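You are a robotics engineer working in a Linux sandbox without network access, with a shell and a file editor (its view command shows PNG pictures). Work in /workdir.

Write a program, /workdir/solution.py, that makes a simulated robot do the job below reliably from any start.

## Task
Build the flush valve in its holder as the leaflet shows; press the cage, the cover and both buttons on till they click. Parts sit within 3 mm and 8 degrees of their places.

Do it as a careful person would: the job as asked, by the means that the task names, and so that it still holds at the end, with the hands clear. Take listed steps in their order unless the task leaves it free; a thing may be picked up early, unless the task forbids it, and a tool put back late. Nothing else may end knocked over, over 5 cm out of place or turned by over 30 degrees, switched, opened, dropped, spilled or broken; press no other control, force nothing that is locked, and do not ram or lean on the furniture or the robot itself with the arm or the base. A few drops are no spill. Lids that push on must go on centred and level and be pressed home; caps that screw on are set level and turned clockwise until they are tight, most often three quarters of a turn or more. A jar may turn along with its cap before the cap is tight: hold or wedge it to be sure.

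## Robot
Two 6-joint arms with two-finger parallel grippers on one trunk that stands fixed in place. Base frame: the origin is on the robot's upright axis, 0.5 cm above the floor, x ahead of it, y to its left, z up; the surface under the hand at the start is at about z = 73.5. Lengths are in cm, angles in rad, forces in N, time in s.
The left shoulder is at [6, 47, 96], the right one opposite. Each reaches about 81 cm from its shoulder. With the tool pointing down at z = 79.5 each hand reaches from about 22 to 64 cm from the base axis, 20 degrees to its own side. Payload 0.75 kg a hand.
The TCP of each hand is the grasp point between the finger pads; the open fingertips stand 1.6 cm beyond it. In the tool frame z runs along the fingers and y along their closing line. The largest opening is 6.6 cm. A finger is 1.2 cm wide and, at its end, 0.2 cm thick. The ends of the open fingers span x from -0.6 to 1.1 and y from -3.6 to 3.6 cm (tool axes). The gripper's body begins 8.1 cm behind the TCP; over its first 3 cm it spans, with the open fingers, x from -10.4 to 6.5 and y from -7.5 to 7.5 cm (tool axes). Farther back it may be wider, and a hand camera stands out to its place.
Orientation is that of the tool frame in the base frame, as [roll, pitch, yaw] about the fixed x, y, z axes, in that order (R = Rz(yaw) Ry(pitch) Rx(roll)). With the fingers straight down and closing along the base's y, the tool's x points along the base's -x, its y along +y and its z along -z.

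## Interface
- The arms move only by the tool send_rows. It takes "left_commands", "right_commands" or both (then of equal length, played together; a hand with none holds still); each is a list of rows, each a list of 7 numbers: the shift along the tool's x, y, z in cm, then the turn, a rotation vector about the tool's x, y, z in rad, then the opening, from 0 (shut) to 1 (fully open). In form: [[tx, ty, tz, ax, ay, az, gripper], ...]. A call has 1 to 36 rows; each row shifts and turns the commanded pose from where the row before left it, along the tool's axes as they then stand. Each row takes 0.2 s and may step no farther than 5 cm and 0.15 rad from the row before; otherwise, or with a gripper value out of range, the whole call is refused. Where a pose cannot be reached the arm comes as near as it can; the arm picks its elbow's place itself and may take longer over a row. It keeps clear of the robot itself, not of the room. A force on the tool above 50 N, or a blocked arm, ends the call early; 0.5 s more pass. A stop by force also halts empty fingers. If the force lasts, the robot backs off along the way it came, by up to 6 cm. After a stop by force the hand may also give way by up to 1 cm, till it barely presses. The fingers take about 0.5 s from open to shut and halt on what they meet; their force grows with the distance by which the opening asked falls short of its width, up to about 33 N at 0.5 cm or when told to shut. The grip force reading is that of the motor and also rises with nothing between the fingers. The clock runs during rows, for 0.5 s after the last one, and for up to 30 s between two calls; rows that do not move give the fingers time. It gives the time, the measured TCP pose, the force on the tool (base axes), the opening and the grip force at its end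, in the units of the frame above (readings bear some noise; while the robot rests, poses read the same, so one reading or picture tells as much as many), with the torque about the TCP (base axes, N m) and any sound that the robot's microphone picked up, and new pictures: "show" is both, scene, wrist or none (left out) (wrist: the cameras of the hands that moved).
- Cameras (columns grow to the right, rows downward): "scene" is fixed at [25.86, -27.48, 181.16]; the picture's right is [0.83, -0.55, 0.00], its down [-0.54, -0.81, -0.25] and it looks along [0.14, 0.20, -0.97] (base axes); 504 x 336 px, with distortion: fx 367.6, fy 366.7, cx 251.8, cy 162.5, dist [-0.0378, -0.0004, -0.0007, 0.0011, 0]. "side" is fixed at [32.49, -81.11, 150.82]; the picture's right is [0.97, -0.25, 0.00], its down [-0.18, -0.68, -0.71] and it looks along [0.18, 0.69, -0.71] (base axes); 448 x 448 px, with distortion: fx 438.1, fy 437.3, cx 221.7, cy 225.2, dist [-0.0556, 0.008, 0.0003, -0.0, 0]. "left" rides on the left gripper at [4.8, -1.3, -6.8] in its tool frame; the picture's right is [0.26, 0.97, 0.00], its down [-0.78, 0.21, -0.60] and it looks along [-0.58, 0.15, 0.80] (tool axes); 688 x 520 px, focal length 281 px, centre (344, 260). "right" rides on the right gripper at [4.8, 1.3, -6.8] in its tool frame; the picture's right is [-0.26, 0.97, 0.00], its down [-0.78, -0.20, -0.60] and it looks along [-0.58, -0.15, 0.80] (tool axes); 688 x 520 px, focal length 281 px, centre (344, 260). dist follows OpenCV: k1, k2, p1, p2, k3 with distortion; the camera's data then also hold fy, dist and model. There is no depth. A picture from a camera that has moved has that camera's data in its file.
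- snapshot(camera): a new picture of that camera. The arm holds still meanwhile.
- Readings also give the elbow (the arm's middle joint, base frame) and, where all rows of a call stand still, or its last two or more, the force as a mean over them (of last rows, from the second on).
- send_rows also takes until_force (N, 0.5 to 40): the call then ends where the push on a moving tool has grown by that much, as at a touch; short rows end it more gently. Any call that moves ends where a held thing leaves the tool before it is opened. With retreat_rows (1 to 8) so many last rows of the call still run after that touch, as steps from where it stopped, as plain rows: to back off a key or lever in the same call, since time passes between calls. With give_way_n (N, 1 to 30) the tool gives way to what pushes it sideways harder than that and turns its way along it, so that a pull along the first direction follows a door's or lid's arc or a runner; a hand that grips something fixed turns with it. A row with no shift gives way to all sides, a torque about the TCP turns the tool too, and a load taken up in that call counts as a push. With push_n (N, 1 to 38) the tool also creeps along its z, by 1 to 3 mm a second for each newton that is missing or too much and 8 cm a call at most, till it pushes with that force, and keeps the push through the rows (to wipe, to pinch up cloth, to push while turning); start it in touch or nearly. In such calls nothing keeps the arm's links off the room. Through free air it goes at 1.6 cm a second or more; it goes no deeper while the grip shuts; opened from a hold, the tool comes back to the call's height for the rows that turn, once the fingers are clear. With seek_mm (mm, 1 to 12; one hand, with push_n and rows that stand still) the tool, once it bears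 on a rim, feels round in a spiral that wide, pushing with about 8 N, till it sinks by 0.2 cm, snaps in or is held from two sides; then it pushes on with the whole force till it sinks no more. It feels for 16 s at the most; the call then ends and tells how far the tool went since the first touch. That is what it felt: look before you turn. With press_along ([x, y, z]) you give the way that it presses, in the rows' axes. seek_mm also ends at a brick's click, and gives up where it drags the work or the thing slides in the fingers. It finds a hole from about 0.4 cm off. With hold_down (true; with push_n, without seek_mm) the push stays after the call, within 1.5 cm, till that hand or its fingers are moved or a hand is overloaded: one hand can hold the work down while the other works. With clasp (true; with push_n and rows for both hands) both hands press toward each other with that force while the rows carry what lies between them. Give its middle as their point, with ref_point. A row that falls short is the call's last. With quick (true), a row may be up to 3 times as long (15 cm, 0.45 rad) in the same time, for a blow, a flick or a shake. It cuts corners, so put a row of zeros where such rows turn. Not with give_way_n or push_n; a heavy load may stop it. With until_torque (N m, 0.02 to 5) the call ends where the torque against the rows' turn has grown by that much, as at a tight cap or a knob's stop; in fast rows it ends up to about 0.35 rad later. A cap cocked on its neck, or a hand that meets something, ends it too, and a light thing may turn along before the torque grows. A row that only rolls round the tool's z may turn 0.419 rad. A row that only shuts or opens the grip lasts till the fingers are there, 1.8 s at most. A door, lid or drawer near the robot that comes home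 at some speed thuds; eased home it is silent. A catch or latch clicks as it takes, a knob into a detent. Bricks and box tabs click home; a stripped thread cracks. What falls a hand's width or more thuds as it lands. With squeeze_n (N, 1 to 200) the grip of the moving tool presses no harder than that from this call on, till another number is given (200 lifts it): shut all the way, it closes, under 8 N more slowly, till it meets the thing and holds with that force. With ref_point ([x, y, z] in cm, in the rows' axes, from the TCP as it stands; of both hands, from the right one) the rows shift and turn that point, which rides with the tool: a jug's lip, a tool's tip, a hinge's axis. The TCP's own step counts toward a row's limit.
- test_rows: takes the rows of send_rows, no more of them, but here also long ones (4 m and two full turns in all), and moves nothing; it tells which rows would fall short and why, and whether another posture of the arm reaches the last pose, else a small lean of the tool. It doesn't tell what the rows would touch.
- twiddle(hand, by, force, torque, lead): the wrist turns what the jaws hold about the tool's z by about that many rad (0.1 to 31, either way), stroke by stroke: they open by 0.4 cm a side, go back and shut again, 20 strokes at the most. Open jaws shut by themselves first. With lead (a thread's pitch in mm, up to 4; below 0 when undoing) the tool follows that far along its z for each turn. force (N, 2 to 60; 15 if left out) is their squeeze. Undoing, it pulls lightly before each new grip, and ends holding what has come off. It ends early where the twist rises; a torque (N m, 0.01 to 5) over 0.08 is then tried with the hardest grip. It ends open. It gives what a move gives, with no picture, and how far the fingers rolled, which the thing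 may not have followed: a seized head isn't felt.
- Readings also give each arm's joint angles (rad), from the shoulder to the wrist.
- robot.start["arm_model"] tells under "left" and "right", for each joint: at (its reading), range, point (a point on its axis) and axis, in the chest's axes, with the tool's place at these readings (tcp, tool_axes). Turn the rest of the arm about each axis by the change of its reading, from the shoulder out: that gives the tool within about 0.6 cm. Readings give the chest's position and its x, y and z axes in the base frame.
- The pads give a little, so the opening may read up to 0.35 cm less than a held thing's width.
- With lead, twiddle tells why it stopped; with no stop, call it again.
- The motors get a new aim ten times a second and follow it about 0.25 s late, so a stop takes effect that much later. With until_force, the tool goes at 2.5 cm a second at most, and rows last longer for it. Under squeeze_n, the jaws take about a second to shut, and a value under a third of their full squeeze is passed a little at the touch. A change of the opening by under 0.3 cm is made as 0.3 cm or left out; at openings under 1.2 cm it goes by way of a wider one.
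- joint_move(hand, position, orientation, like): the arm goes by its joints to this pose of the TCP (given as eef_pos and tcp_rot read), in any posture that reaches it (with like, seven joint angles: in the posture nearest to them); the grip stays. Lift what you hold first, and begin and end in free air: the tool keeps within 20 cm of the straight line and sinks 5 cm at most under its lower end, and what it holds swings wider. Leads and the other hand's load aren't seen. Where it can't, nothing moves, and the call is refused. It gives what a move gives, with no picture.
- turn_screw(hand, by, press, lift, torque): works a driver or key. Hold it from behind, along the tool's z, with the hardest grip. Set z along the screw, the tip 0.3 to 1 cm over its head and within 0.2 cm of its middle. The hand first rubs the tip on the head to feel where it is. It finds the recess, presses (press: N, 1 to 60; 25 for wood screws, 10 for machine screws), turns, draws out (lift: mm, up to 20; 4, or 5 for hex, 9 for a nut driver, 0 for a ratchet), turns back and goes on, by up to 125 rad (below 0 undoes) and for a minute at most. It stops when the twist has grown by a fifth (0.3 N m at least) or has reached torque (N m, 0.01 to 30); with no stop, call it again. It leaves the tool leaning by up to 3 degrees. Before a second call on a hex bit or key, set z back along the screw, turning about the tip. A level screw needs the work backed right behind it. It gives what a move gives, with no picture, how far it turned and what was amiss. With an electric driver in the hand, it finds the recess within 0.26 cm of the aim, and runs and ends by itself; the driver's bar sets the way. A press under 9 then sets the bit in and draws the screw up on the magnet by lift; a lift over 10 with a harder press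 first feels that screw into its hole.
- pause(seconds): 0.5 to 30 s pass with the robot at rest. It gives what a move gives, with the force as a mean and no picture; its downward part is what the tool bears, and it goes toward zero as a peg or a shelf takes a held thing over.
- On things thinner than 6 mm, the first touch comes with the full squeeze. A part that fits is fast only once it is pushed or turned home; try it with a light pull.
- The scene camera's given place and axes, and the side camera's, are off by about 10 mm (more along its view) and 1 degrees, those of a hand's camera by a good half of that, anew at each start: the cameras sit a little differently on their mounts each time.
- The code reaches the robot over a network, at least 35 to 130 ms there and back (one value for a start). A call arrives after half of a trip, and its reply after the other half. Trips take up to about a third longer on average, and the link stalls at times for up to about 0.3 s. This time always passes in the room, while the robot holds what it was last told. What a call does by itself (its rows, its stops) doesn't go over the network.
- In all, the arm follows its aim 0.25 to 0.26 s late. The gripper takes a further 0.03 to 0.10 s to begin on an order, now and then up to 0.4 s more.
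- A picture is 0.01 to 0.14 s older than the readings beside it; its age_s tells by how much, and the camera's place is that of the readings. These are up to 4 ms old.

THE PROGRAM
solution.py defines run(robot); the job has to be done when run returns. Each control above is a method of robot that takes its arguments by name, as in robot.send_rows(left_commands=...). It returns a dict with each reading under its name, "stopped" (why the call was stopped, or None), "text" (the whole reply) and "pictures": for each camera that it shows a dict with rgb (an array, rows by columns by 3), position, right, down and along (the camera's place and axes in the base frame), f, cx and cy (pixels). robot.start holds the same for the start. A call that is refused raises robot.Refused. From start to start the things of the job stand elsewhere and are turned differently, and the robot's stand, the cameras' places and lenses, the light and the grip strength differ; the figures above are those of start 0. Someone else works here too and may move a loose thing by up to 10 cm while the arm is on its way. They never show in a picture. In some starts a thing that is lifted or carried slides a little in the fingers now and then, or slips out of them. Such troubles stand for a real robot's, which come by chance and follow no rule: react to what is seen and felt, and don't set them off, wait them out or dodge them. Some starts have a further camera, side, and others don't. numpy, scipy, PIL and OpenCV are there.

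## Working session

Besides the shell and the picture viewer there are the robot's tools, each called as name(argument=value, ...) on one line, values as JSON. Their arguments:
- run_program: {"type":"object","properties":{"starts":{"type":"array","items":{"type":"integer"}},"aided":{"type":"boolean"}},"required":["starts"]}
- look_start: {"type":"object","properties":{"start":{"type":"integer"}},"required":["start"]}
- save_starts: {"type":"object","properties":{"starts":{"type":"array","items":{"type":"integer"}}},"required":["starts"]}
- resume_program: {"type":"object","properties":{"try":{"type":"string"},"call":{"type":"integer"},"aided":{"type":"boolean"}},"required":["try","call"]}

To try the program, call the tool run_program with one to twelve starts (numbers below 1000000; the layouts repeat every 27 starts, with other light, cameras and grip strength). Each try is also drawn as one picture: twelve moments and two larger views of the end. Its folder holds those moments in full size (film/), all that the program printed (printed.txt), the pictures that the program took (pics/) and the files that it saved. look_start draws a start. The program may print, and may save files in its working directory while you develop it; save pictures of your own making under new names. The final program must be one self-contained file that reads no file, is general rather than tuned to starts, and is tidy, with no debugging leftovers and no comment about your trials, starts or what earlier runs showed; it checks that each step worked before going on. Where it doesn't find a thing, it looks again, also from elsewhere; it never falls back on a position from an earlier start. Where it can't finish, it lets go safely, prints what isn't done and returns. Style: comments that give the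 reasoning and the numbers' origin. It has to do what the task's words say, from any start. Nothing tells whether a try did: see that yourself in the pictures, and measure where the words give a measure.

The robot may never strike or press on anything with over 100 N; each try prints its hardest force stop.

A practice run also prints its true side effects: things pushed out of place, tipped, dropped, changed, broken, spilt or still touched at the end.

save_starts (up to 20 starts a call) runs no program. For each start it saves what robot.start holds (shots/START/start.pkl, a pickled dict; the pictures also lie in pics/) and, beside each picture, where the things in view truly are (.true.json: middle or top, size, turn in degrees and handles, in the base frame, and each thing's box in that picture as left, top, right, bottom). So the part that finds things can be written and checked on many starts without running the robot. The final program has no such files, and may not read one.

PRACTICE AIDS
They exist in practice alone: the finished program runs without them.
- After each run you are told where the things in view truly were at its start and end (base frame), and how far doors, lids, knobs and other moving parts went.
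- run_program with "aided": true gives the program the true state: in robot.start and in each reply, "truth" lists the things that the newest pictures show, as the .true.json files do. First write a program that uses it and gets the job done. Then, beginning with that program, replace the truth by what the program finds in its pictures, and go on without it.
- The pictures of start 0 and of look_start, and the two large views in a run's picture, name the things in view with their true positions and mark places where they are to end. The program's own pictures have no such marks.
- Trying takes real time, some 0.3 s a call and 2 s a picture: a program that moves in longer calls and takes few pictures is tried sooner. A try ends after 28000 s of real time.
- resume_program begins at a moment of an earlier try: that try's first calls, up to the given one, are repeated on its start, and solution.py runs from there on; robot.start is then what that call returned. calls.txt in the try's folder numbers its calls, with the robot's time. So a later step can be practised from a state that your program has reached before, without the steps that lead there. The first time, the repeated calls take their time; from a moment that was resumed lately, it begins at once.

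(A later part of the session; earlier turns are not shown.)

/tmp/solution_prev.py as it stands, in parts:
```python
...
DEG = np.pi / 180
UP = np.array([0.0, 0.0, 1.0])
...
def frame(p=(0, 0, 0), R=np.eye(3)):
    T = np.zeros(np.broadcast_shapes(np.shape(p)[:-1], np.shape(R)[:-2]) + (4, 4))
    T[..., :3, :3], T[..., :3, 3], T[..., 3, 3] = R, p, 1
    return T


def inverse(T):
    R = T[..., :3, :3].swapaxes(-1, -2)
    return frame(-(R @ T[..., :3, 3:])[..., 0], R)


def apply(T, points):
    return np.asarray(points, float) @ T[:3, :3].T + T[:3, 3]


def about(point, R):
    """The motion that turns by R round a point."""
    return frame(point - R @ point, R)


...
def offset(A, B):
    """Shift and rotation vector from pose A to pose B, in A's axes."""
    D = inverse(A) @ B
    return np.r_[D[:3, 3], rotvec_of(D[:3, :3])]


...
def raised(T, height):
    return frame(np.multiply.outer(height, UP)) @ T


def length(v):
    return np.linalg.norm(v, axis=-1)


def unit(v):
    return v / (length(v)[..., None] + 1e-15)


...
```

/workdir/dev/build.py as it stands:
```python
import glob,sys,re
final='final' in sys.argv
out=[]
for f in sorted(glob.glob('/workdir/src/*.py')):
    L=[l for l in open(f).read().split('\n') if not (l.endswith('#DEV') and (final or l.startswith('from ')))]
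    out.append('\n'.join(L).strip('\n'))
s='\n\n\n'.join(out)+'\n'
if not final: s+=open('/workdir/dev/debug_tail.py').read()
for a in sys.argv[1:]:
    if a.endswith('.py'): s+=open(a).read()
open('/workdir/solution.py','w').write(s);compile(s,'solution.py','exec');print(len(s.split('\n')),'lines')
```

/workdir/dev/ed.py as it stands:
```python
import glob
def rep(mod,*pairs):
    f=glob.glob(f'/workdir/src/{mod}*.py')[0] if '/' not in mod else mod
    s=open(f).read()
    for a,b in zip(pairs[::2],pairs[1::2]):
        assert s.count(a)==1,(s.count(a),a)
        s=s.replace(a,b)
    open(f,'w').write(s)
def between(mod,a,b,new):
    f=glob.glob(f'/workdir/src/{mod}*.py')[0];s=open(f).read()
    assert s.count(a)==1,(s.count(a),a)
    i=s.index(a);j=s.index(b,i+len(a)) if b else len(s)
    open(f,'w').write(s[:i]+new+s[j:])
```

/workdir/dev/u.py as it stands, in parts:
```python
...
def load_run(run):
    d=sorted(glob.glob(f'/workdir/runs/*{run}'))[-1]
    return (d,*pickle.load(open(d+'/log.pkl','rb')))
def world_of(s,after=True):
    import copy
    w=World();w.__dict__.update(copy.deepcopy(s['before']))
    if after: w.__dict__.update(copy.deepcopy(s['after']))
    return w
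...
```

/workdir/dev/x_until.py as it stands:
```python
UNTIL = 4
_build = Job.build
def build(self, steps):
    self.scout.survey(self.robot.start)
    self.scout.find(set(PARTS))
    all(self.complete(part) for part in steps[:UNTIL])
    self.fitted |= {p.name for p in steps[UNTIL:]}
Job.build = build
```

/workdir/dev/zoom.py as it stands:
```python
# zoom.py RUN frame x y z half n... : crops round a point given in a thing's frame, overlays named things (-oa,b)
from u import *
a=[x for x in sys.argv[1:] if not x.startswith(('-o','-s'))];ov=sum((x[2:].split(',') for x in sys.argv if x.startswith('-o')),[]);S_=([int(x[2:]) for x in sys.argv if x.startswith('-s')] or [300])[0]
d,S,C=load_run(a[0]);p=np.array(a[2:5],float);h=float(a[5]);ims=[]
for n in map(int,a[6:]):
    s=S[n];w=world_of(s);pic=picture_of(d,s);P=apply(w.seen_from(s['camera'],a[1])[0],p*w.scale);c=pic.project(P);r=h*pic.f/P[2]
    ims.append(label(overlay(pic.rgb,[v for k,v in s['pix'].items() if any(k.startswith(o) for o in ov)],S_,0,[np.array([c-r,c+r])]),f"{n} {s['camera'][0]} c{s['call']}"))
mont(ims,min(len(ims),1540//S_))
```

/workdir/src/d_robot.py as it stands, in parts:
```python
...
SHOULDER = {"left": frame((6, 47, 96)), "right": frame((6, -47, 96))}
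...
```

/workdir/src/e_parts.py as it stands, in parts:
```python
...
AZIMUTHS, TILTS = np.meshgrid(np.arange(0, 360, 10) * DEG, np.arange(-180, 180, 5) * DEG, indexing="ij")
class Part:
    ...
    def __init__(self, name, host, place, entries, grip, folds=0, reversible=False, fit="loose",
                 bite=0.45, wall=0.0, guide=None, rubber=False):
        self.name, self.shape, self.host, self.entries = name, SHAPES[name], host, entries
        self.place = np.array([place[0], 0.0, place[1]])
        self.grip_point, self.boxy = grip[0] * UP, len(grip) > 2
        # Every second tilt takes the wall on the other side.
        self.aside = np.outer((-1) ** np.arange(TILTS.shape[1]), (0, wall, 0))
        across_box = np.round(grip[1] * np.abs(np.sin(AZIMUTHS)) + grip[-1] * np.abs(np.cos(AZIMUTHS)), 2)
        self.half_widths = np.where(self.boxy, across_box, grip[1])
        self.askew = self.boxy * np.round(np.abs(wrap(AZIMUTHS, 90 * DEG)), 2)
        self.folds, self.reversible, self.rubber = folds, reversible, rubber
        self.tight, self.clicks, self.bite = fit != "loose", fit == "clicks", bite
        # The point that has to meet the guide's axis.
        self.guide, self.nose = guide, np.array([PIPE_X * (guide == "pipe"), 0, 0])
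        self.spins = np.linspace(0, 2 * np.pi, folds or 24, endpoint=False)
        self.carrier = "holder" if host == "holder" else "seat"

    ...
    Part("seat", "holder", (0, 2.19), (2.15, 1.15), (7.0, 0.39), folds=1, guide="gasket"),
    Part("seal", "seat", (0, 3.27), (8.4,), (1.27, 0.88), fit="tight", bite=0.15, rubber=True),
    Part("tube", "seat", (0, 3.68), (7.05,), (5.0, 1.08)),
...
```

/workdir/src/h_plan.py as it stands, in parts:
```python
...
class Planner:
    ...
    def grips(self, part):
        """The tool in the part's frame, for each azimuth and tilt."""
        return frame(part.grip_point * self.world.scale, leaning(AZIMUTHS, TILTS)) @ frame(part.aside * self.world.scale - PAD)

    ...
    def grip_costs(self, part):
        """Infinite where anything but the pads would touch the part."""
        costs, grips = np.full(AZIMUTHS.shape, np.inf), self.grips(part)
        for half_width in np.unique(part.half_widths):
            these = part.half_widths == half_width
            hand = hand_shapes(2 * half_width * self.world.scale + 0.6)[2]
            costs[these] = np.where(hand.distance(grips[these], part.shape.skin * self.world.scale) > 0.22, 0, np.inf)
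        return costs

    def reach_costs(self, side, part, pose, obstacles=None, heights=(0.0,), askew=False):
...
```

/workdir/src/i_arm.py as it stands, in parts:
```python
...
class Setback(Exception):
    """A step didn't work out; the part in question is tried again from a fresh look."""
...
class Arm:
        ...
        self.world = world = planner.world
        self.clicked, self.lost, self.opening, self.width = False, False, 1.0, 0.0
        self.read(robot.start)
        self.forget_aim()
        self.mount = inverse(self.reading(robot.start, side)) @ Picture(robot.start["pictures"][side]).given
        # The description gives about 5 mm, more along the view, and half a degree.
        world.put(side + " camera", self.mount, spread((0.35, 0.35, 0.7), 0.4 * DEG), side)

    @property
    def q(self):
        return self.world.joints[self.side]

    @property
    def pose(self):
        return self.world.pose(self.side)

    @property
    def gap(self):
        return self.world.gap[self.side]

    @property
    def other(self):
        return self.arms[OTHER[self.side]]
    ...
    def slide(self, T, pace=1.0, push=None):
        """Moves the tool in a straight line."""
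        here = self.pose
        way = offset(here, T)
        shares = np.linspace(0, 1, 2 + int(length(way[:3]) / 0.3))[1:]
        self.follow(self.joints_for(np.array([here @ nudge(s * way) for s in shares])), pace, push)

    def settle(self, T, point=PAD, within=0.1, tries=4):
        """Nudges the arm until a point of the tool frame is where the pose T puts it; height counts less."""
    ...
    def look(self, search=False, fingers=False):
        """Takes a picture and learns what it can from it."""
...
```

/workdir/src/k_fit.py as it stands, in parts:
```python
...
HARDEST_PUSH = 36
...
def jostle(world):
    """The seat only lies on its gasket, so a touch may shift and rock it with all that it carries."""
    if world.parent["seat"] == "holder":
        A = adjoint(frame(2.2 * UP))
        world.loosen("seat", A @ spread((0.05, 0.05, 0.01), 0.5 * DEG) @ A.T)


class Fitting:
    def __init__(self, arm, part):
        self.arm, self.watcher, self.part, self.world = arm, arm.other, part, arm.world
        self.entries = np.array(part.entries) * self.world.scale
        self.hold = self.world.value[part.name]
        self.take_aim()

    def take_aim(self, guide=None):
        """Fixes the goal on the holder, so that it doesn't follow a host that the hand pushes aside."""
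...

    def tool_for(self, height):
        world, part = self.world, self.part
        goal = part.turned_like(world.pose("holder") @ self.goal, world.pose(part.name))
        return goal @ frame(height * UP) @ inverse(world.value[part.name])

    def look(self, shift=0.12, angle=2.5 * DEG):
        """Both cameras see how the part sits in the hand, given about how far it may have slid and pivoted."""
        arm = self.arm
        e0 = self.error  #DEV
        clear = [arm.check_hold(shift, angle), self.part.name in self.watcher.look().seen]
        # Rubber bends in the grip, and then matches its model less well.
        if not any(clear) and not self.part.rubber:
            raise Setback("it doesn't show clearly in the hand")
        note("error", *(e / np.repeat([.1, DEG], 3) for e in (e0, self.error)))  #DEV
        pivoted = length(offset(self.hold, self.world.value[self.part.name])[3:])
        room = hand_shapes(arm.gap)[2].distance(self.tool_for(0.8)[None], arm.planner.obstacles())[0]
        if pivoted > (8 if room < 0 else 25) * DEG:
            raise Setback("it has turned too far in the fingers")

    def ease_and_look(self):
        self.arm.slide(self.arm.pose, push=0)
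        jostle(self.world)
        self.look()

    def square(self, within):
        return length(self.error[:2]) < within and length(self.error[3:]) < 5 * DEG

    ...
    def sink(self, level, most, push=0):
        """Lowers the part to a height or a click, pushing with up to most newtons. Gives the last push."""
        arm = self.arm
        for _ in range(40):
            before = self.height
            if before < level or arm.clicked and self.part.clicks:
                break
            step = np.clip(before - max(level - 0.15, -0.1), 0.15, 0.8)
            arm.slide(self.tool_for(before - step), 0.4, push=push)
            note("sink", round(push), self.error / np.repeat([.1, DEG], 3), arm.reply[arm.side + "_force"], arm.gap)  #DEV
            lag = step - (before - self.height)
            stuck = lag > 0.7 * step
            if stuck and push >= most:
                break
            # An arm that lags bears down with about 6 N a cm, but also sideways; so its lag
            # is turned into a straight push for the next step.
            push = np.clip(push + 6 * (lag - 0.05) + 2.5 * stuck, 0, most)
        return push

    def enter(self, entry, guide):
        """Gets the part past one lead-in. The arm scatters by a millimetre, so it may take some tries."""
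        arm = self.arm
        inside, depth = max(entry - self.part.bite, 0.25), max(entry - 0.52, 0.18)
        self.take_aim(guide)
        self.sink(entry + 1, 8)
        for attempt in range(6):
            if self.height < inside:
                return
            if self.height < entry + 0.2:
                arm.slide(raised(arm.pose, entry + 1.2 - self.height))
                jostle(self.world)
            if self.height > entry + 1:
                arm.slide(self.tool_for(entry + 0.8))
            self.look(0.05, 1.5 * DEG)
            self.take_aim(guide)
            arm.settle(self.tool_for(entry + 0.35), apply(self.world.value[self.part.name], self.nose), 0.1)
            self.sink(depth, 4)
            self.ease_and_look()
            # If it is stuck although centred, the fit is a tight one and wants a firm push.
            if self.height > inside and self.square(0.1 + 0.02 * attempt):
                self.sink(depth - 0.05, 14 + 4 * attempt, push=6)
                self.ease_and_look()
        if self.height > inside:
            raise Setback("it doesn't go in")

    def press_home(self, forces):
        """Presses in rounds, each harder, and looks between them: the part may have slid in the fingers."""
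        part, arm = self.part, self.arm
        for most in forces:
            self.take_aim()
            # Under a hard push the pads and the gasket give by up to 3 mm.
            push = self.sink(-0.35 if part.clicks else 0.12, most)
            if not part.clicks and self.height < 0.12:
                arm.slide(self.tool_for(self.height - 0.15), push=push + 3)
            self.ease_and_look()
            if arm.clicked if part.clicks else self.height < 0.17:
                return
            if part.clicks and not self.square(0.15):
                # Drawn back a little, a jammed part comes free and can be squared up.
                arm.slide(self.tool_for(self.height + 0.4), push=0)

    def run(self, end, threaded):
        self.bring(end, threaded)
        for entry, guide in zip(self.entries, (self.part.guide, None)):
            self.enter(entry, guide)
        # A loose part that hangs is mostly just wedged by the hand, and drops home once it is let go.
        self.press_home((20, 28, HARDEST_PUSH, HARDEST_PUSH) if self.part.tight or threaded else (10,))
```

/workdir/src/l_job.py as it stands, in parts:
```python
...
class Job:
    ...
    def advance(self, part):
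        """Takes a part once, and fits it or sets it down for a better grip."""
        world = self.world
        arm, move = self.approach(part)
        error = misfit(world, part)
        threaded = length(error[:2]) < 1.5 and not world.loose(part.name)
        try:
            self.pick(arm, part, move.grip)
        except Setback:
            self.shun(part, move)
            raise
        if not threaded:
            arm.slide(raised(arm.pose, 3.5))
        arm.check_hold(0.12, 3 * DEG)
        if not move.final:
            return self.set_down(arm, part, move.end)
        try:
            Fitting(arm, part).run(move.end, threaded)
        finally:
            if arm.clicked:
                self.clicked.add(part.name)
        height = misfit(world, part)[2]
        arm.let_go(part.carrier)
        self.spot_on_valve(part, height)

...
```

```bash
cd /workdir && W=140 dev/lg 018_start31 93 160
```

```text
93 #59 r 9
93 placed [7.5 8.2] [0.5 0.4 0.6 -0.2 -0.1 -0.8]
93 == seal
93 plan seal left tilt 30 stops 0 costs 0.00 2.37
95 #60 l 1
98 settle 2 [0.8 0.7 1.3] [-0. 0. -0.] drift [0.2 -0.4 -0.1 0.1 0.1 0.4]
100 #61 l 1
101 settle 1 [-1.1 0.1 -0.2] [-0.1 -0.1 0.3] drift [0.2 -0.3 0.3 0.1 0. 0.4]
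102 gap 1.56 expected 1.76 8.30
103 !! {'stopped': 'stopped in row 7 (left hand): the held thing left the tool; the commanded pose is now the measured one', 'stopped in row
103 SETBACK seal the left arm fell short (stopped in row 7 (left hand): the held thing left the tool; the commanded pose is now the measured
106 aim [0. -0. 0. 0.1 0.1 -0.2]
107 #62 l 11 seal:0.20/1.0
107 found [('seal', 1.2)] missing set() 0.26
107 plan seal left tilt 30 stops 0 costs 0.00 2.38
108 aim [-0.2 -0.1 -0.1 0.2 0.1 -0.5]
109 #63 l 1
111 settle 1 [-1.6 0.8 -1.2] [-0.4 0.2 0.4] drift [0.2 -0. -0. -0.1 -0.2 0.3]
113 #64 l 1
114 settle 1 [-0.4 -0.3 -0.2] [0. 0. 0.2] drift [0.2 -0. 0.1 -0.1 -0.2 0.4]
115 gap 1.56 expected 1.76 7.80
117 #65 l 1 seal:0.49/0.9
117 in hand change [0.1 0.7 -0.2 1.8 -0.6 -0. ] 1.52
120 #66 l 6 seal:0.46/2.4
120 refit in hand 0.50 1.12
120 in hand change [-0.1 -0.1 -3. 1.7 -0.1 0. ] 1.33
121 #67 r 10 seal:0.53/1.5
121 error [ 3. 3.4 114.2 0.9 -0.2 0. ] [ 2.5 3.1 111.2 2.7 0.3 -0. ]
122 sink 0 [-1.2 2.3 102.9 0.3 -0.2 0. ] [-4.2, 3.8, -1.1] 1.33
123 sink 0 [-2.1 1.7 92.1 0.2 0. -0. ] [1.0, -0.8, 1.5] 1.33
124 #68 l 7 seal:0.52/0.4
125 #69 r 10 seal:0.55/1.8
125 error [-2.1 1.7 92.1 0.2 0. -0. ] [-2.2 1.4 92.6 0.2 0.2 -0. ]
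129 settle 3 [0.7 -0.3 5.1] [0.1 -0.3 0.1] drift [0.1 -0.2 0.4 -0.3 -0. 0.6]
130 sink 0 [1.5 2.5 81.8 0.9 -0.4 0. ] [1.3, 0.5, 5.9] 1.33
131 sink 2 [1. 1.2 81.3 0.7 -0.2 0. ] [0.8, -0.9, 8.1] 1.33
132 sink 4 [1.1 1. 81.2 0.3 -0.2 0. ] [-3.7, 4.4, 6.0] 1.33
134 #70 l 7 seal:0.48/0.9
134 in hand change [-0.3 -0.1 0. -1.4 1.2 -0.1] 1.33
135 #71 r 10 seal:0.49/2.0
135 error [0.9 1.1 81.2 0.2 -0.4 0. ] [0.4 0.5 81.9 -1.7 0.6 0. ]
136 sink 0 [0.4 2.8 82.1 0.9 -0.2 0. ] [4.7, -4.2, 2.5] 1.33
137 sink 7 [0.4 1.4 79.3 0.8 -0.1 0. ] [-2.9, 2.8, 13.6] 1.33
138 sink 10 [0.5 2.1 76.7 0.7 -0.2 0. ] [-1.4, 2.5, 16.0] 1.33
139 sink 13 [0.7 2.2 75.5 0.9 -0.5 0. ] [-3.5, 3.3, 18.6] 1.37
140 sink 19 [-0.7 -0.3 69.4 0.2 0.2 -0. ] [0.7, -0.1, 21.3] 1.71
141 sink 20 [-0.3 1.3 69.4 0.6 -0.2 0. ] [-2.5, 2.7, 32.7] 1.71
142 sink 20 [-0.3 1.3 69.3 0.6 -0.3 0. ] [-1.7, 3.4, 31.3] 1.71
144 #72 l 7 seal:0.54/5.3
144 refit in hand 0.79 2.61
144 in hand change [1.2 1.2 6.3 8.9 -7.1 0.3] 1.71
145 #73 r 10 seal:0.68/0.7
145 error [-0.7 1.3 69.7 0.6 -0.3 0. ] [0.6 2.2 76.1 9.7 -7.4 0.6]
146 sink 0 [-0.3 4.1 76.6 0.9 -0.5 0. ] [-5.2, 7.5, 3.3] 1.71
147 sink 7 [0.2 1.5 75.3 0.4 -0.3 0. ] [-4.8, 3.7, 14.0] 1.71
148 sink 14 [0.1 -0.1 74.5 0.2 -0.1 0. ] [-7.3, 9.5, 20.7] 1.71
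149 sink 20 [0.1 -0.4 74.2 0.2 -0.1 0. ] [-3.9, 5.3, 26.7] 1.71
150 sink 27 [0. -0.2 73.9 0.3 -0. 0. ] [-0.1, 0.6, 39.3] 1.71
151 sink 28 [0. -0.4 73.8 0.2 -0.1 0. ] [-4.6, 5.0, 31.6] 1.71
153 #74 l 8 seal:0.42/0.7
153 refit in hand 0.79 1.20
153 in hand change [0.3 0.5 0.8 10.5 -6.1 -0. ] 1.71
154 #75 r 10 seal:0.66/1.2
154 error [-0.3 -0.4 74.2 -0.1 -0.3 -0. ] [-0.1 -0.2 75.3 10.8 -5.9 0.6]
154 SETBACK seal the left arm can't reach there
157 #76 l 9 seal:0.65/5.5
158 #77 r 10
158 placed [5.3 7.5] [0.1 0.5 75.3 7.9 -4.2 0.3]
158 plan seal right tilt 70 stops 0 costs 1.55 2.38
```

```bash
cd /workdir && W=140 dev/lg 018_start54 49 110
```

```text
49 #42 r 9
49 placed [8.1 8.2] [-0.6 0.2 -0.2 0.1 0.3 -0. ]
49 == seat
49 plan seat right tilt 15 stops 0 costs 0.00 0.00
52 #43 r 5
53 settle 0 [-0.5 0. -3.3] [0.1 0.1 -0.1] drift [0. -0.3 0.4 -0.3 -0.1 0.1]
55 #44 r 5
55 settle 0 [0.1 -0.3 -0.1] [-0.1 -0. -0.2] drift [-0. -0.3 0.4 -0.3 -0.1 -0.1]
56 gap 0.67 expected 0.80 24.60
58 #45 r 3 seat:0.71/0.4
61 #46 r 7 seat:0.71/0.2
62 #47 l 9 seat:0.72/1.4
62 error [2. 1.3 46.3 0.1 -0.3 -0.3] [2.2 0.8 46.6 0.1 -0.2 -0.4]
63 sink 0 [-1.3 -0.5 37.9 -0.3 0.2 -0.1] [-0.6, 1.6, 2.6] 0.67
64 sink 0 [-0.1 -0.5 27.6 -0.2 -0. -0. ] [1.8, 1.2, 0.4] 0.67
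65 #48 r 7 seat:0.74/0.4
66 #49 l 9 seat:0.79/1.1
66 error [-0.1 -0.5 27.6 -0.2 -0. -0. ] [-0.2 -0.1 27.3 -0.1 -0. 0.1]
66 settle 0 [0.1 -0.2 -1.8] [0. -0.1 0.1] drift [0.1 -0.4 0.4 -0.2 -0. -0. ]
67 sink 0 [0. -0.7 19.7 -0.2 -0.1 -0.1] [-2.8, -2.1, 4.7] 0.67
68 sink 0 [-0.2 -0.9 13.1 -0.3 -0.1 -0.1] [1.5, 0.8, 0.8] 0.67
70 #50 r 6 seat:0.72/0.4
71 #51 l 9 seat:0.81/0.9
71 error [-0.6 -0.3 12.5 -0.2 -0. -0.1] [-0.5 0.5 12.4 0.1 0. 0.4]
73 #52 r 7 seat:0.72/0.7
74 #53 l 9 seat:0.76/1.4
74 error [0.3 0.1 21.5 -0.1 -0.2 0.3] [0.2 0.5 21.6 0.1 0.1 0.7]
78 settle 3 [-2.6 -1. -5.9] [0.1 0.1 -0.2] drift [0.1 0.5 1. -0. -0.4 0.1]
79 sink 0 [-1.2 2.7 16.9 0.4 0.4 -0.2] [-2.8, -1.5, 15.0] 0.70
80 sink 2 [0.7 -1.8 6.6 -0.3 -0.3 0.1] [-2.3, -2.5, 14.3] 0.68
81 sink 1 [0.6 -1.4 5.4 -0.3 -0.1 -0. ] [-4.9, -3.8, 12.9] 0.68
83 #54 r 4 seat:0.33/3.3 blue float:0.36/0.4
83 refit in hand 0.44 4.24
84 #55 l 9 seat:0.50/3.9
84 error [0.5 -1.3 5.4 -0.3 0.1 -0. ] [1.4 -0.5 16.2 1. -0.3 1.2]
85 #56 r 5 seat:0.58/5.3 blue float:0.37/0.4
85 in hand change [-1.1 3.3 0.9 5.3 1.2 1.5] 0.68
86 #57 l 9 seat:0.72/3.5
86 error [1.4 -0.5 16.2 1. -0.3 1.2] [0.2 2.6 17.6 6.2 1.4 2.7]
90 settle 3 [0.7 0.8 0.3] [-0.2 -0.1 -0. ] drift [0.2 0.3 1. -0.2 -0.9 0. ]
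91 !! {'stopped': 'stopped in row 5 (right hand): the held thing left the tool; the commanded pose is now the measured one', 'stopped in row
91 SETBACK seat the right arm fell short (stopped in row 5 (right hand): the held thing left the tool; the commanded pose is now the measure
94 #58 l 8 seat:0.39/2.2
95 #59 r 5 seat:0.29/3.0 gasket:0.16/1.9
95 choose [3.5 3.5 3.6 3.4 3.6 3.6 3.5 3.2]
96 travel room 0.66 0.66 5.92
97 aim [0. -0.5 0.3 -0.1 -0.3 0.2]
98 #60 r 9 seat:0.37/2.3 gasket:0.35/1.3
99 aim [-0.2 0.3 -0. -0. 0.3 -0.3]
101 #61 l 6 seat:0.34/3.4
103 #62 l 1
105 #63 r 2
107 #64 l 11
110 #65 r 8
```

```bash
cd /workdir && dev/py dev/zoom.py 018_start54 holder 2 0 5 8 49 51 53 55 57 58 50 52 54 56 59 60 -s256
```

```text
(no output)
```

View /tmp/a.png

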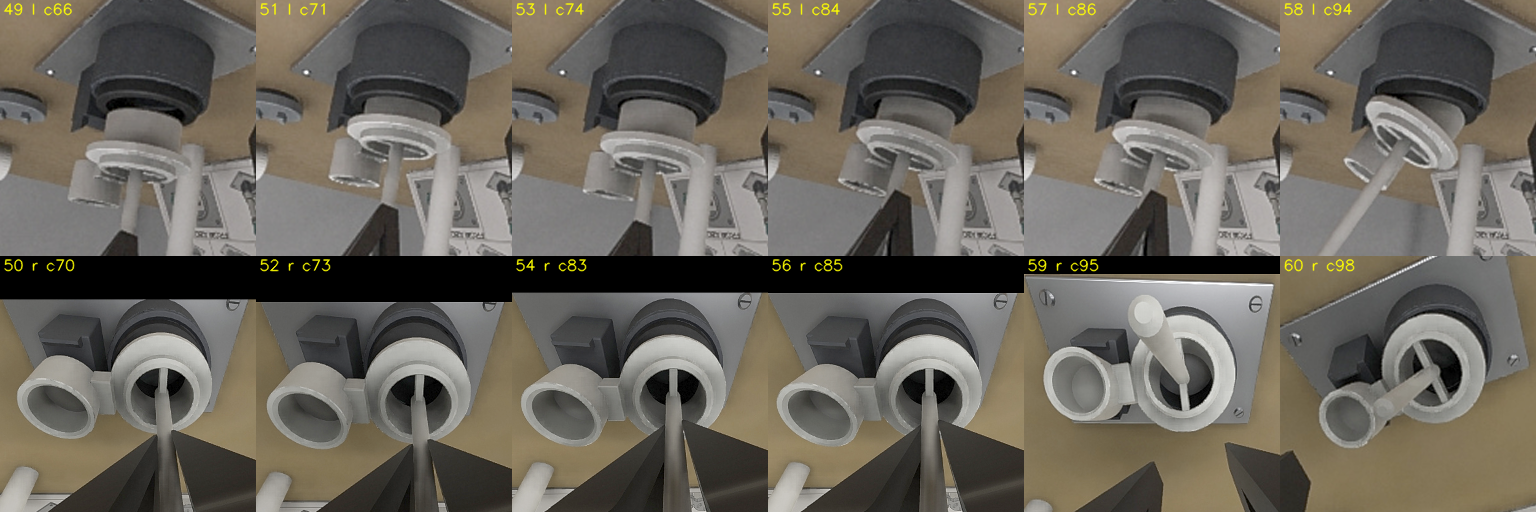

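```bash
cd /workdir && for f in runs/01[0-9]_*/log.txt; do awk -v f=$(basename $(dirname $f)) '$2=="=="{p=$3} $2=="gap"{g=$1} /left the tool/ && $2=="!!"{print f, p, "call", $1, "grip at", g, $6,$7} /it has left the fingers/{print f,p,"call",$1,"grip at",g,"(gap)"}' $f; done; ls runs | cut -c1-3 | uniq -c | tr '\n' ' '
```

```text
016_start3 seal call 252 grip at 156 row 7
016_start3 seal call 312 grip at 264 row 6
016_start34 seal call 118 grip at 103 row 9
017_start31 seal call 183 grip at 97 row 19
017_start40 seal call 99 grip at 98 row 7
017_start56 seal call 134 grip at 112 row 4
017_start56 seal call 148 grip at 146 row 5
017_start56 seal call 165 grip at 164 row 7
017_start56 seal call 221 grip at 184 row 24
018_start31 seal call 103 grip at 102 row 7
018_start54 seat call 91 grip at 56 row 5
      1 002       1 003       1 004       2 005       1 006       1 007       1 008       3 009       4 010       3 011       1 012       2 013       1 014       5 015       9 016      10 017       8 018 
```

```bash
cd /workdir && cat > /tmp/t.py <<'E'
from u import *
for run,cs in (('018_start54',(90,91,92)),('018_start31',(102,103,104)),('017_start40',(98,99,100)),('017_start56',(133,134,147,148,164,165,220,221)),('016_start34',(117,118)),('016_start3',(251,252,311,312)),('017_start31',(182,183))):
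    d,S,C=load_run(run)
    for c in cs:
        n,k,kw,r=C[c-1]
        side='left' if 'left_commands' in kw else 'right'
        rows=np.array(kw.get(side+'_commands',[[0]*7]))
        print(run,n,k,side,len(rows),rows[:,:3].sum(0),r.get(side+'_finger_gap'),r.get(side+'_gripper_force'),r.get(side+'_force'),r.get('heard'),bool(r.get('stopped')))
E
dev/py /tmp/t.py
```

```text
018_start54 90 send_rows right 1 [-0.19  0.08 -0.44] 0.7 24.7 [-0.2, -1.3, 13.4] None False
018_start54 91 send_rows right 5 [ 0.12 -0.03  1.03] 0.0 19.4 [1.3, 1.5, -0.1] None True
018_start54 92 send_rows right 1 [0. 0. 0.] 2.51 0.1 [-3.1, -2.5, 0.2] None False
018_start31 102 send_rows left 1 [0. 0. 0.] 1.56 8.3 [1.5, 0.8, 4.6] None False
018_start31 103 send_rows left 7 [-2.59 -0.7  -3.89] 0.0 0.2 [-1.1, 1.1, 0.7] None True
018_start31 104 send_rows left 1 [0. 0. 0.] 3.38 0.1 [-2.5, 0.3, -0.2] None False
017_start40 98 send_rows left 1 [0. 0. 0.] 1.64 6.4 [-2.4, 1.7, 3.3] None False
017_start40 99 send_rows left 7 [-1.14 -0.32 -4.  ] 0.0 3.3 [0.4, -0.6, -3.5] None True
017_start40 100 send_rows left 1 [0. 0. 0.] 3.4 0.0 [-0.8, 0.1, 0.7] None False
017_start56 133 send_rows right 6 [-2.37  0.43 -2.7 ] 1.63 7.7 [-0.5, -0.3, -3.6] None False
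017_start56 134 send_rows right 5 [ 1.9  -0.54  1.45] 0.0 1.3 [-0.7, -1.2, 0.0] None True
017_start56 147 snapshot right 1 [0 0 0] None None None None False
017_start56 148 send_rows left 5 [-2.43 -0.14 -1.38] 0.0 20.6 [-1.0, 2.0, -0.3] None True
017_start56 164 send_rows left 1 [0. 0. 0.] 1.6 6.8 [-0.1, -1.8, 1.5] None False
017_start56 165 send_rows left 8 [-4.49 -0.24 -2.54] 0.0 0.0 [0.4, -1.9, 0.6] None True
017_start56 220 send_rows left 14 [ 4.64 48.43 -6.84] 6.61 0.1 [2.9, -1.7, 1.1] None False
017_start56 221 send_rows right 26 [15.53 -8.51 10.4 ] 0.0 0.0 [-0.1, -0.2, -1.2] None True
016_start34 117 send_rows right 1 [-0.68  0.17 -0.78] 1.32 27.9 [6.4, 6.6, -1.0] None False
016_start34 118 send_rows right 10 [ 1.58 -0.43  2.35] 0.0 21.5 [1.2, 2.2, 1.3] None True
016_start3 251 snapshot right 1 [0 0 0] None None None None False
016_start3 252 send_rows left 7 [ 2.15 -0.47  3.83] 0.0 25.9 [-0.4, 0.7, -0.1] None True
016_start3 311 send_rows left 6 [ 1.12 -0.04  0.71] 1.26 33.0 [-1.2, 0.4, 18.5] None False
016_start3 312 send_rows left 6 [ 1.02 -0.23  0.63] 0.0 25.1 [-2.4, 2.8, 2.7] None True
017_start31 182 send_rows left 5 [-2.06  0.13 -0.16] 1.71 7.8 [0.1, -0.4, -3.4] None False
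017_start31 183 send_rows left 27 [26.29 45.56 -4.68] 0.0 0.0 [-0.7, 0.3, 0.4] thud True
```

```bash
cd /workdir && grep -n 'Part("seal"' bak/*/e_parts.py; cat > /tmp/t.py <<'E'
from u import *
for run in ('018_start31','018_start63','018_start35','018_start56','018_start64'):
    d,S,C=load_run(run);o=[]
    for s in S:
        a=s['after']
        if a['parent']['seal'] in SHOULDER and not s['camera'].startswith(a['parent']['seal']):
            w=world_of(s);side=a['parent']['seal'];T=w.pose(side);G=w.pose('seat');P=w.pose('seal')
            y=T[:3,1];up=G[:3,2];fw=unit(T[:3,2]-up*(T[:3,2]@up));sd=np.cross(up,fw)
            c=apply(T,(0.836,0,1.6));cp=c-P[:3,3]
            tilt=np.arccos(-T[:3,2]@up)/DEG
            o.append(f"c{s['call']} h{(apply(inverse(G),P[:3,3])[2]-3.27*w.scale):.1f} tool{tilt:.0f} lean fw{P[:3,2]@fw/DEG:.0f} sd{P[:3,2]@sd/DEG:.0f} corner x{(cp-P[:3,2]*(cp@P[:3,2]))@fw:.2f} z{cp@P[:3,2]:.2f}")
    print(run,*o,sep='\n  ')
E
dev/py /tmp/t.py; dev/py dev/zoom.py 018_start31 seal 0 0 0.6 3.5 67 71 73 75 77 -s300
```

```text
bak/src_011/e_parts.py:113:    Part("seal", "seat", (0, 3.31), (8.44,), (1.15, 0.88)),
bak/src_015/e_parts.py:113:    Part("seal", "seat", (0, 3.31), (8.44,), (1.15, 0.88)),
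bak/src_016/e_parts.py:117:    Part("seal", "seat", (0, 3.27), (8.4,), (1.15, 0.88)),
018_start31
  c121 h11.1 tool29 lean fw-2 sd-2 corner x-0.09 z0.97
  c125 h9.3 tool27 lean fw-0 sd-0 corner x-0.08 z0.96
  c135 h8.2 tool28 lean fw2 sd1 corner x-0.06 z0.93
  c145 h7.6 tool31 lean fw-13 sd1 corner x-0.17 z0.34
  c154 h7.5 tool18 lean fw-12 sd-0 corner x-0.16 z0.30
  c169 h7.6 tool61 lean fw10 sd7 corner x0.38 z0.62
  c177 h7.5 tool71 lean fw12 sd-1 corner x0.55 z0.47
  c192 h7.5 tool61 lean fw12 sd2 corner x0.29 z0.59
  c200 h7.4 tool73 lean fw10 sd-1 corner x0.39 z0.47
  c218 h7.5 tool34 lean fw-8 sd1 corner x0.03 z0.82
  c226 h7.3 tool27 lean fw-7 sd0 corner x-0.04 z0.40
  c235 h7.2 tool21 lean fw-7 sd-0 corner x-0.04 z0.36
  c250 h7.3 tool31 lean fw-7 sd4 corner x0.36 z0.42
  c258 h7.1 tool25 lean fw7 sd-1 corner x0.69 z0.38
  c267 h7.0 tool34 lean fw5 sd1 corner x0.94 z0.32
  c277 h6.7 tool40 lean fw19 sd1 corner x1.46 z0.42
  c293 h6.8 tool64 lean fw9 sd0 corner x0.48 z0.53
  c301 h6.7 tool73 lean fw8 sd-1 corner x0.53 z0.44
  c310 h6.3 tool79 lean fw2 sd-1 corner x0.55 z0.46
  c326 h6.3 tool69 lean fw4 sd1 corner x0.44 z0.78
  c334 h6.3 tool73 lean fw4 sd-2 corner x0.40 z0.48
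  c350 h0.2 tool78 lean fw0 sd-0 corner x0.44 z0.39
018_start63
  c110 h10.7 tool31 lean fw-1 sd0 corner x0.03 z0.63
  c114 h9.0 tool30 lean fw-0 sd0 corner x0.02 z0.64
  c123 h8.0 tool30 lean fw3 sd0 corner x0.04 z0.56
  c132 h7.3 tool35 lean fw8 sd-2 corner x0.10 z0.40
  c141 h7.0 tool45 lean fw4 sd-1 corner x0.09 z0.37
  c156 h0.0 tool49 lean fw-1 sd-0 corner x0.14 z0.34
018_start35
  c112 h11.0 tool36 lean fw-0 sd1 corner x-0.13 z0.42
  c118 h8.8 tool35 lean fw-0 sd-0 corner x-0.13 z0.41
  c129 h7.6 tool35 lean fw3 sd-1 corner x-0.12 z0.39
  c147 h-0.0 tool38 lean fw1 sd1 corner x-0.09 z0.35
018_start56
  c118 h10.8 tool35 lean fw-0 sd-0 corner x-0.07 z0.52
  c122 h9.0 tool35 lean fw0 sd0 corner x-0.08 z0.53
  c130 h7.9 tool35 lean fw7 sd2 corner x-0.06 z0.45
  c146 h0.0 tool43 lean fw-1 sd0 corner x0.03 z0.37
018_start64
  c101 h11.3 tool25 lean fw-0 sd0 corner x-0.18 z0.54
  c106 h9.3 tool25 lean fw-0 sd-0 corner x-0.18 z0.54
  c112 h8.0 tool26 lean fw8 sd0 corner x-0.11 z0.47
  c128 h0.0 tool34 lean fw0 sd-0 corner x-0.07 z0.27
```

View /tmp/a.png

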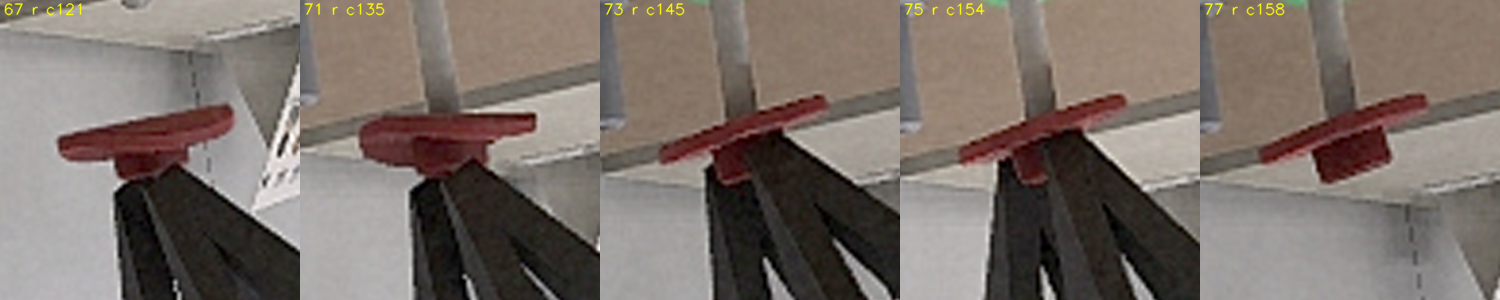

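```bash
cd /workdir && cat > dev/slips.py <<'E'
import glob,re,sys
n=0
for f in sorted(glob.glob(f'/workdir/runs/{sys.argv[1]}/log.txt')):
    carry=False;o=[]
    for l in open(f):
        w=re.sub(r'[\[\],]',' ',l).split()
        if len(w)<2: continue
        if w[1]=='==': p=w[2]
        if w[1]=='gap': carry=True;g=int(w[0]);n+=1
        if w[1] in('sink','settle'): carry=False
        if carry and w[1:4]==['in','hand','change']:
            v=list(map(float,w[4:10]))
            if max(map(abs,v[:3]))>2.2 or max(map(abs,v[3:]))>4: o.append(f"{p}+{int(w[0])-g}{v}".replace(', ',' '))
        if carry and 'left the tool' in l and w[1]=='!!': o.append(p+' OUT')
    if o: print(f.split('/')[-2],*o)
print(n,'grips')
E
python3 dev/slips.py '01[5-8]_*'
```

```text
015_start2 tube+5[3.7 1.2 0.0 1.4 -4.2 -0.0] cage+6[-5.9 -2.3 -0.0 -1.7 4.2 -1.9] small+5[0.3 -0.1 -2.4 0.5 1.7 0.9]
015_start5 seal+2[0.3 -0.0 0.1 0.0 -4.8 -0.0]
015_start6 gasket+5[-0.2 1.5 -2.5 3.1 0.6 -0.2] seal+2[-0.1 -3.3 1.0 -2.6 0.0 0.0] small+2[2.6 -0.2 -0.1 -0.9 1.9 -0.5]
016_start28 cage+5[2.3 -0.3 -1.0 -0.5 -1.3 0.3]
016_start3 seal+14[0.6 1.5 -3.6 9.2 -1.1 -0.5] seal+2[-0.3 -0.2 -0.4 -0.4 4.1 -0.0] seal+2[-1.0 0.5 -2.9 0.6 2.7 -0.1]
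016_start31 seal+2[3.7 4.2 -0.3 0.8 -1.3 -0.1]
016_start34 seal+2[3.3 -2.3 0.3 -0.6 1.2 -0.0]
016_start39 seal+5[2.8 -2.4 -1.6 -5.3 -7.5 -0.0]
016_start40 cage+4[0.1 2.9 0.1 2.0 0.0 1.1]
016_start9 gasket+2[3.0 0.3 1.0 2.1 0.1 -1.5] pipe+2[-0.6 0.4 -2.3 0.8 0.6 -0.0]
017_start3 gasket+2[3.1 0.7 1.2 -0.3 -0.8 1.4] cage+2[-2.8 -1.3 -2.9 0.1 1.6 -1.8] cage+5[4.0 6.3 -0.5 4.6 -2.8 2.6] pipe+5[-0.2 -0.4 -3.1 -0.4 0.0 -0.0] small+2[-1.3 -4.4 5.3 -17.7 9.2 0.5] small+4[-1.0 -1.8 4.0 3.1 -0.8 0.2]
017_start34 tube+2[-0.8 2.4 -1.9 2.4 0.9 -0.0] tube+5[1.2 -2.7 -3.0 -2.4 -1.1 -0.0]
017_start35 tube+1[1.1 -0.2 -7.4 0.6 -1.5 -0.0]
017_start38 gasket+2[2.4 -0.0 0.0 -0.6 -0.5 1.2] pipe+6[-2.9 0.3 -0.2 0.3 2.0 0.0]
017_start39 cage+6[2.6 2.2 0.4 1.5 -2.0 2.3] big+2[0.6 -0.1 -2.3 -0.5 1.0 -0.1]
017_start40 seal OUT funnel+5[-2.4 0.4 0.3 0.6 5.0 -0.2]
017_start55 gasket+2[2.8 0.0 1.0 -0.6 -0.6 1.4]
017_start56 seal OUT seal OUT seal+2[-0.4 0.4 -0.7 6.8 5.7 0.0]
018_start31 seal OUT seal+5[-0.1 -0.1 -3.0 1.7 -0.1 0.0] seal+1[-0.8 -4.3 -0.0 6.0 -4.4 -0.1]
018_start64 gasket+2[3.3 1.1 0.6 -0.2 -0.6 1.9]
305 grips
```

```bash
cd /workdir && cp -r src bak/src_018 && cat > /tmp/e.py <<'E'
from ed import *
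rep('e_parts',
'''        self.tight, self.clicks, self.bite = fit != "loose", fit == "clicks", bite
''','''        self.tight, self.clicks, self.bite = fit != "loose", fit == "clicks", bite
        # Lightly held rubber is pushed by the fingers' lowest corners, and cocks unless these lie on
        # its axis (at 45 degrees). Best of all, at 80 degrees, the fingers' edges lie flat on it.
        self.cocking = (rubber and self.tight) * ~np.isclose(TILTS, 80 * DEG) * (1.5 + 4 * np.abs(TILTS - 45 * DEG))
''',
'(1.27, 0.88)','(1.23, 0.88)')
rep('h_plan','''> 0.22, 0, np.inf)
        return costs
''','''> 0.22, 0, np.inf)
        return costs + part.cocking
''')
rep('k_fit',
'''    def __init__(self, arm, part):
        self.arm, self.watcher, self.part, self.world = arm, arm.other, part, arm.world
        self.entries = np.array(part.entries) * self.world.scale
        self.hold = self.world.value[part.name]
''','''    def __init__(self, arm, part, grip):
        self.arm, self.watcher, self.part, self.world = arm, arm.other, part, arm.world
        self.entries = np.array(part.entries) * self.world.scale
        # Below these heights it is sure to be in each lead-in.
        self.insides = np.maximum(self.entries - part.bite, 0.25)
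        self.planned_hold = inverse(arm.planner.grips(part)[grip])
''',
'''        return goal @ frame(height * UP) @ inverse(world.value[part.name])
''','''        hold = world.value[part.name]
        if self.led:
            hold = about(apply(hold, part.shape.middle), self.planned_hold[:3, :3] @ hold[:3, :3].T) @ hold
        return goal @ frame(height * UP) @ inverse(hold)
''',
'''    def tool_for(self, height):
''','''    @property
    def led(self):
        """Tight rubber leans as it is pushed; a hand that leant along would only cock it more."""
        return self.part.rubber and self.part.tight and self.height < self.insides[0]

    def tool_for(self, height):
''',
'''        pivoted = length(offset(self.hold, self.world.value[self.part.name])[3:])
''','''        pivoted = length(offset(self.planned_hold, self.world.value[self.part.name])[3:])
''',
'''        if pivoted > (8 if room < 0 else 25) * DEG:
''','''        if pivoted > (8 if room < 0 and not self.led else 25) * DEG:
''')
between('k_fit','    def enter(self, entry, guide):','    def press_home(','''    def enter(self):
        """Gets the part past its lead-ins. The arm scatters by a millimetre, so it may take some tries."""
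        arm, failures = self.arm, 0
        while self.height > self.insides[-1]:
            k = np.argmax(self.height > self.insides)
            entry, inside, guide = self.entries[k], self.insides[k], None if k else self.part.guide
            depth = max(entry - 0.52, 0.18)
            self.take_aim(guide)
            self.sink(entry + 1, 8)
            self.look(0.05, 1.5 * DEG)
            self.take_aim(guide)
            arm.settle(self.tool_for(min(entry + 0.35, self.height)), apply(self.world.value[self.part.name], self.nose), 0.1)
            self.sink(depth, 4)
            self.ease_and_look()
            # If it is stuck although centred, the fit is a tight one and wants a firm push.
            if self.height > inside and self.square(0.1 + 0.02 * failures):
                self.sink(depth - 0.05, 14 + 4 * failures, push=6)
                self.ease_and_look()
            if self.height > inside:
                failures += 1
                if failures > 5:
                    raise Setback("it doesn't go in")
                arm.slide(raised(arm.pose, max(entry + 1.3 - self.height, 0.5)))
                jostle(self.world)

''')
between('k_fit','        for entry, guide in zip(self.entries, (self.part.guide, None)):',None,'''        self.enter()
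        if threaded or self.part.tight and not self.part.rubber:
            self.press_home((20, 28, HARDEST_PUSH, HARDEST_PUSH))
        else:
            # A loose part that hangs is mostly just wedged by the hand, and drops home once it
            # is let go. Tight rubber stays where it is, and can then be taken with flat fingers.
            self.press_home((18 if self.part.tight else 10,))
''')
rep('l_job','Fitting(arm, part).run','Fitting(arm, part, move.grip).run')
E
dev/py /tmp/e.py && sed -i 's/UNTIL = 4/UNTIL = 3/' dev/x_until.py && python3 dev/build.py dev/x_until.py
```

```text
2166 lines
```

```bash
cd /workdir && cat > /tmp/e.py <<'E'
from ed import *
rep('k_fit',
'''    @property
    def led(self):''','''    @property
    def clicked(self):
        return self.part.clicks and self.arm.clicked

    @property
    def led(self):''',
'if before < level or arm.clicked and self.part.clicks:','if before < level or self.clicked:',
'while self.height > self.insides[-1]:','while self.height > self.insides[-1] and not self.clicked:',
'''            if self.height > inside:
                failures''','''            if self.height > inside and not self.clicked:
                failures''',
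'if arm.clicked if part.clicks else self.height < 0.17:','if self.clicked or not part.clicks and self.height < 0.17:')
E
dev/py /tmp/e.py && python3 dev/build.py dev/x_until.py
```

```text
2170 lines
```

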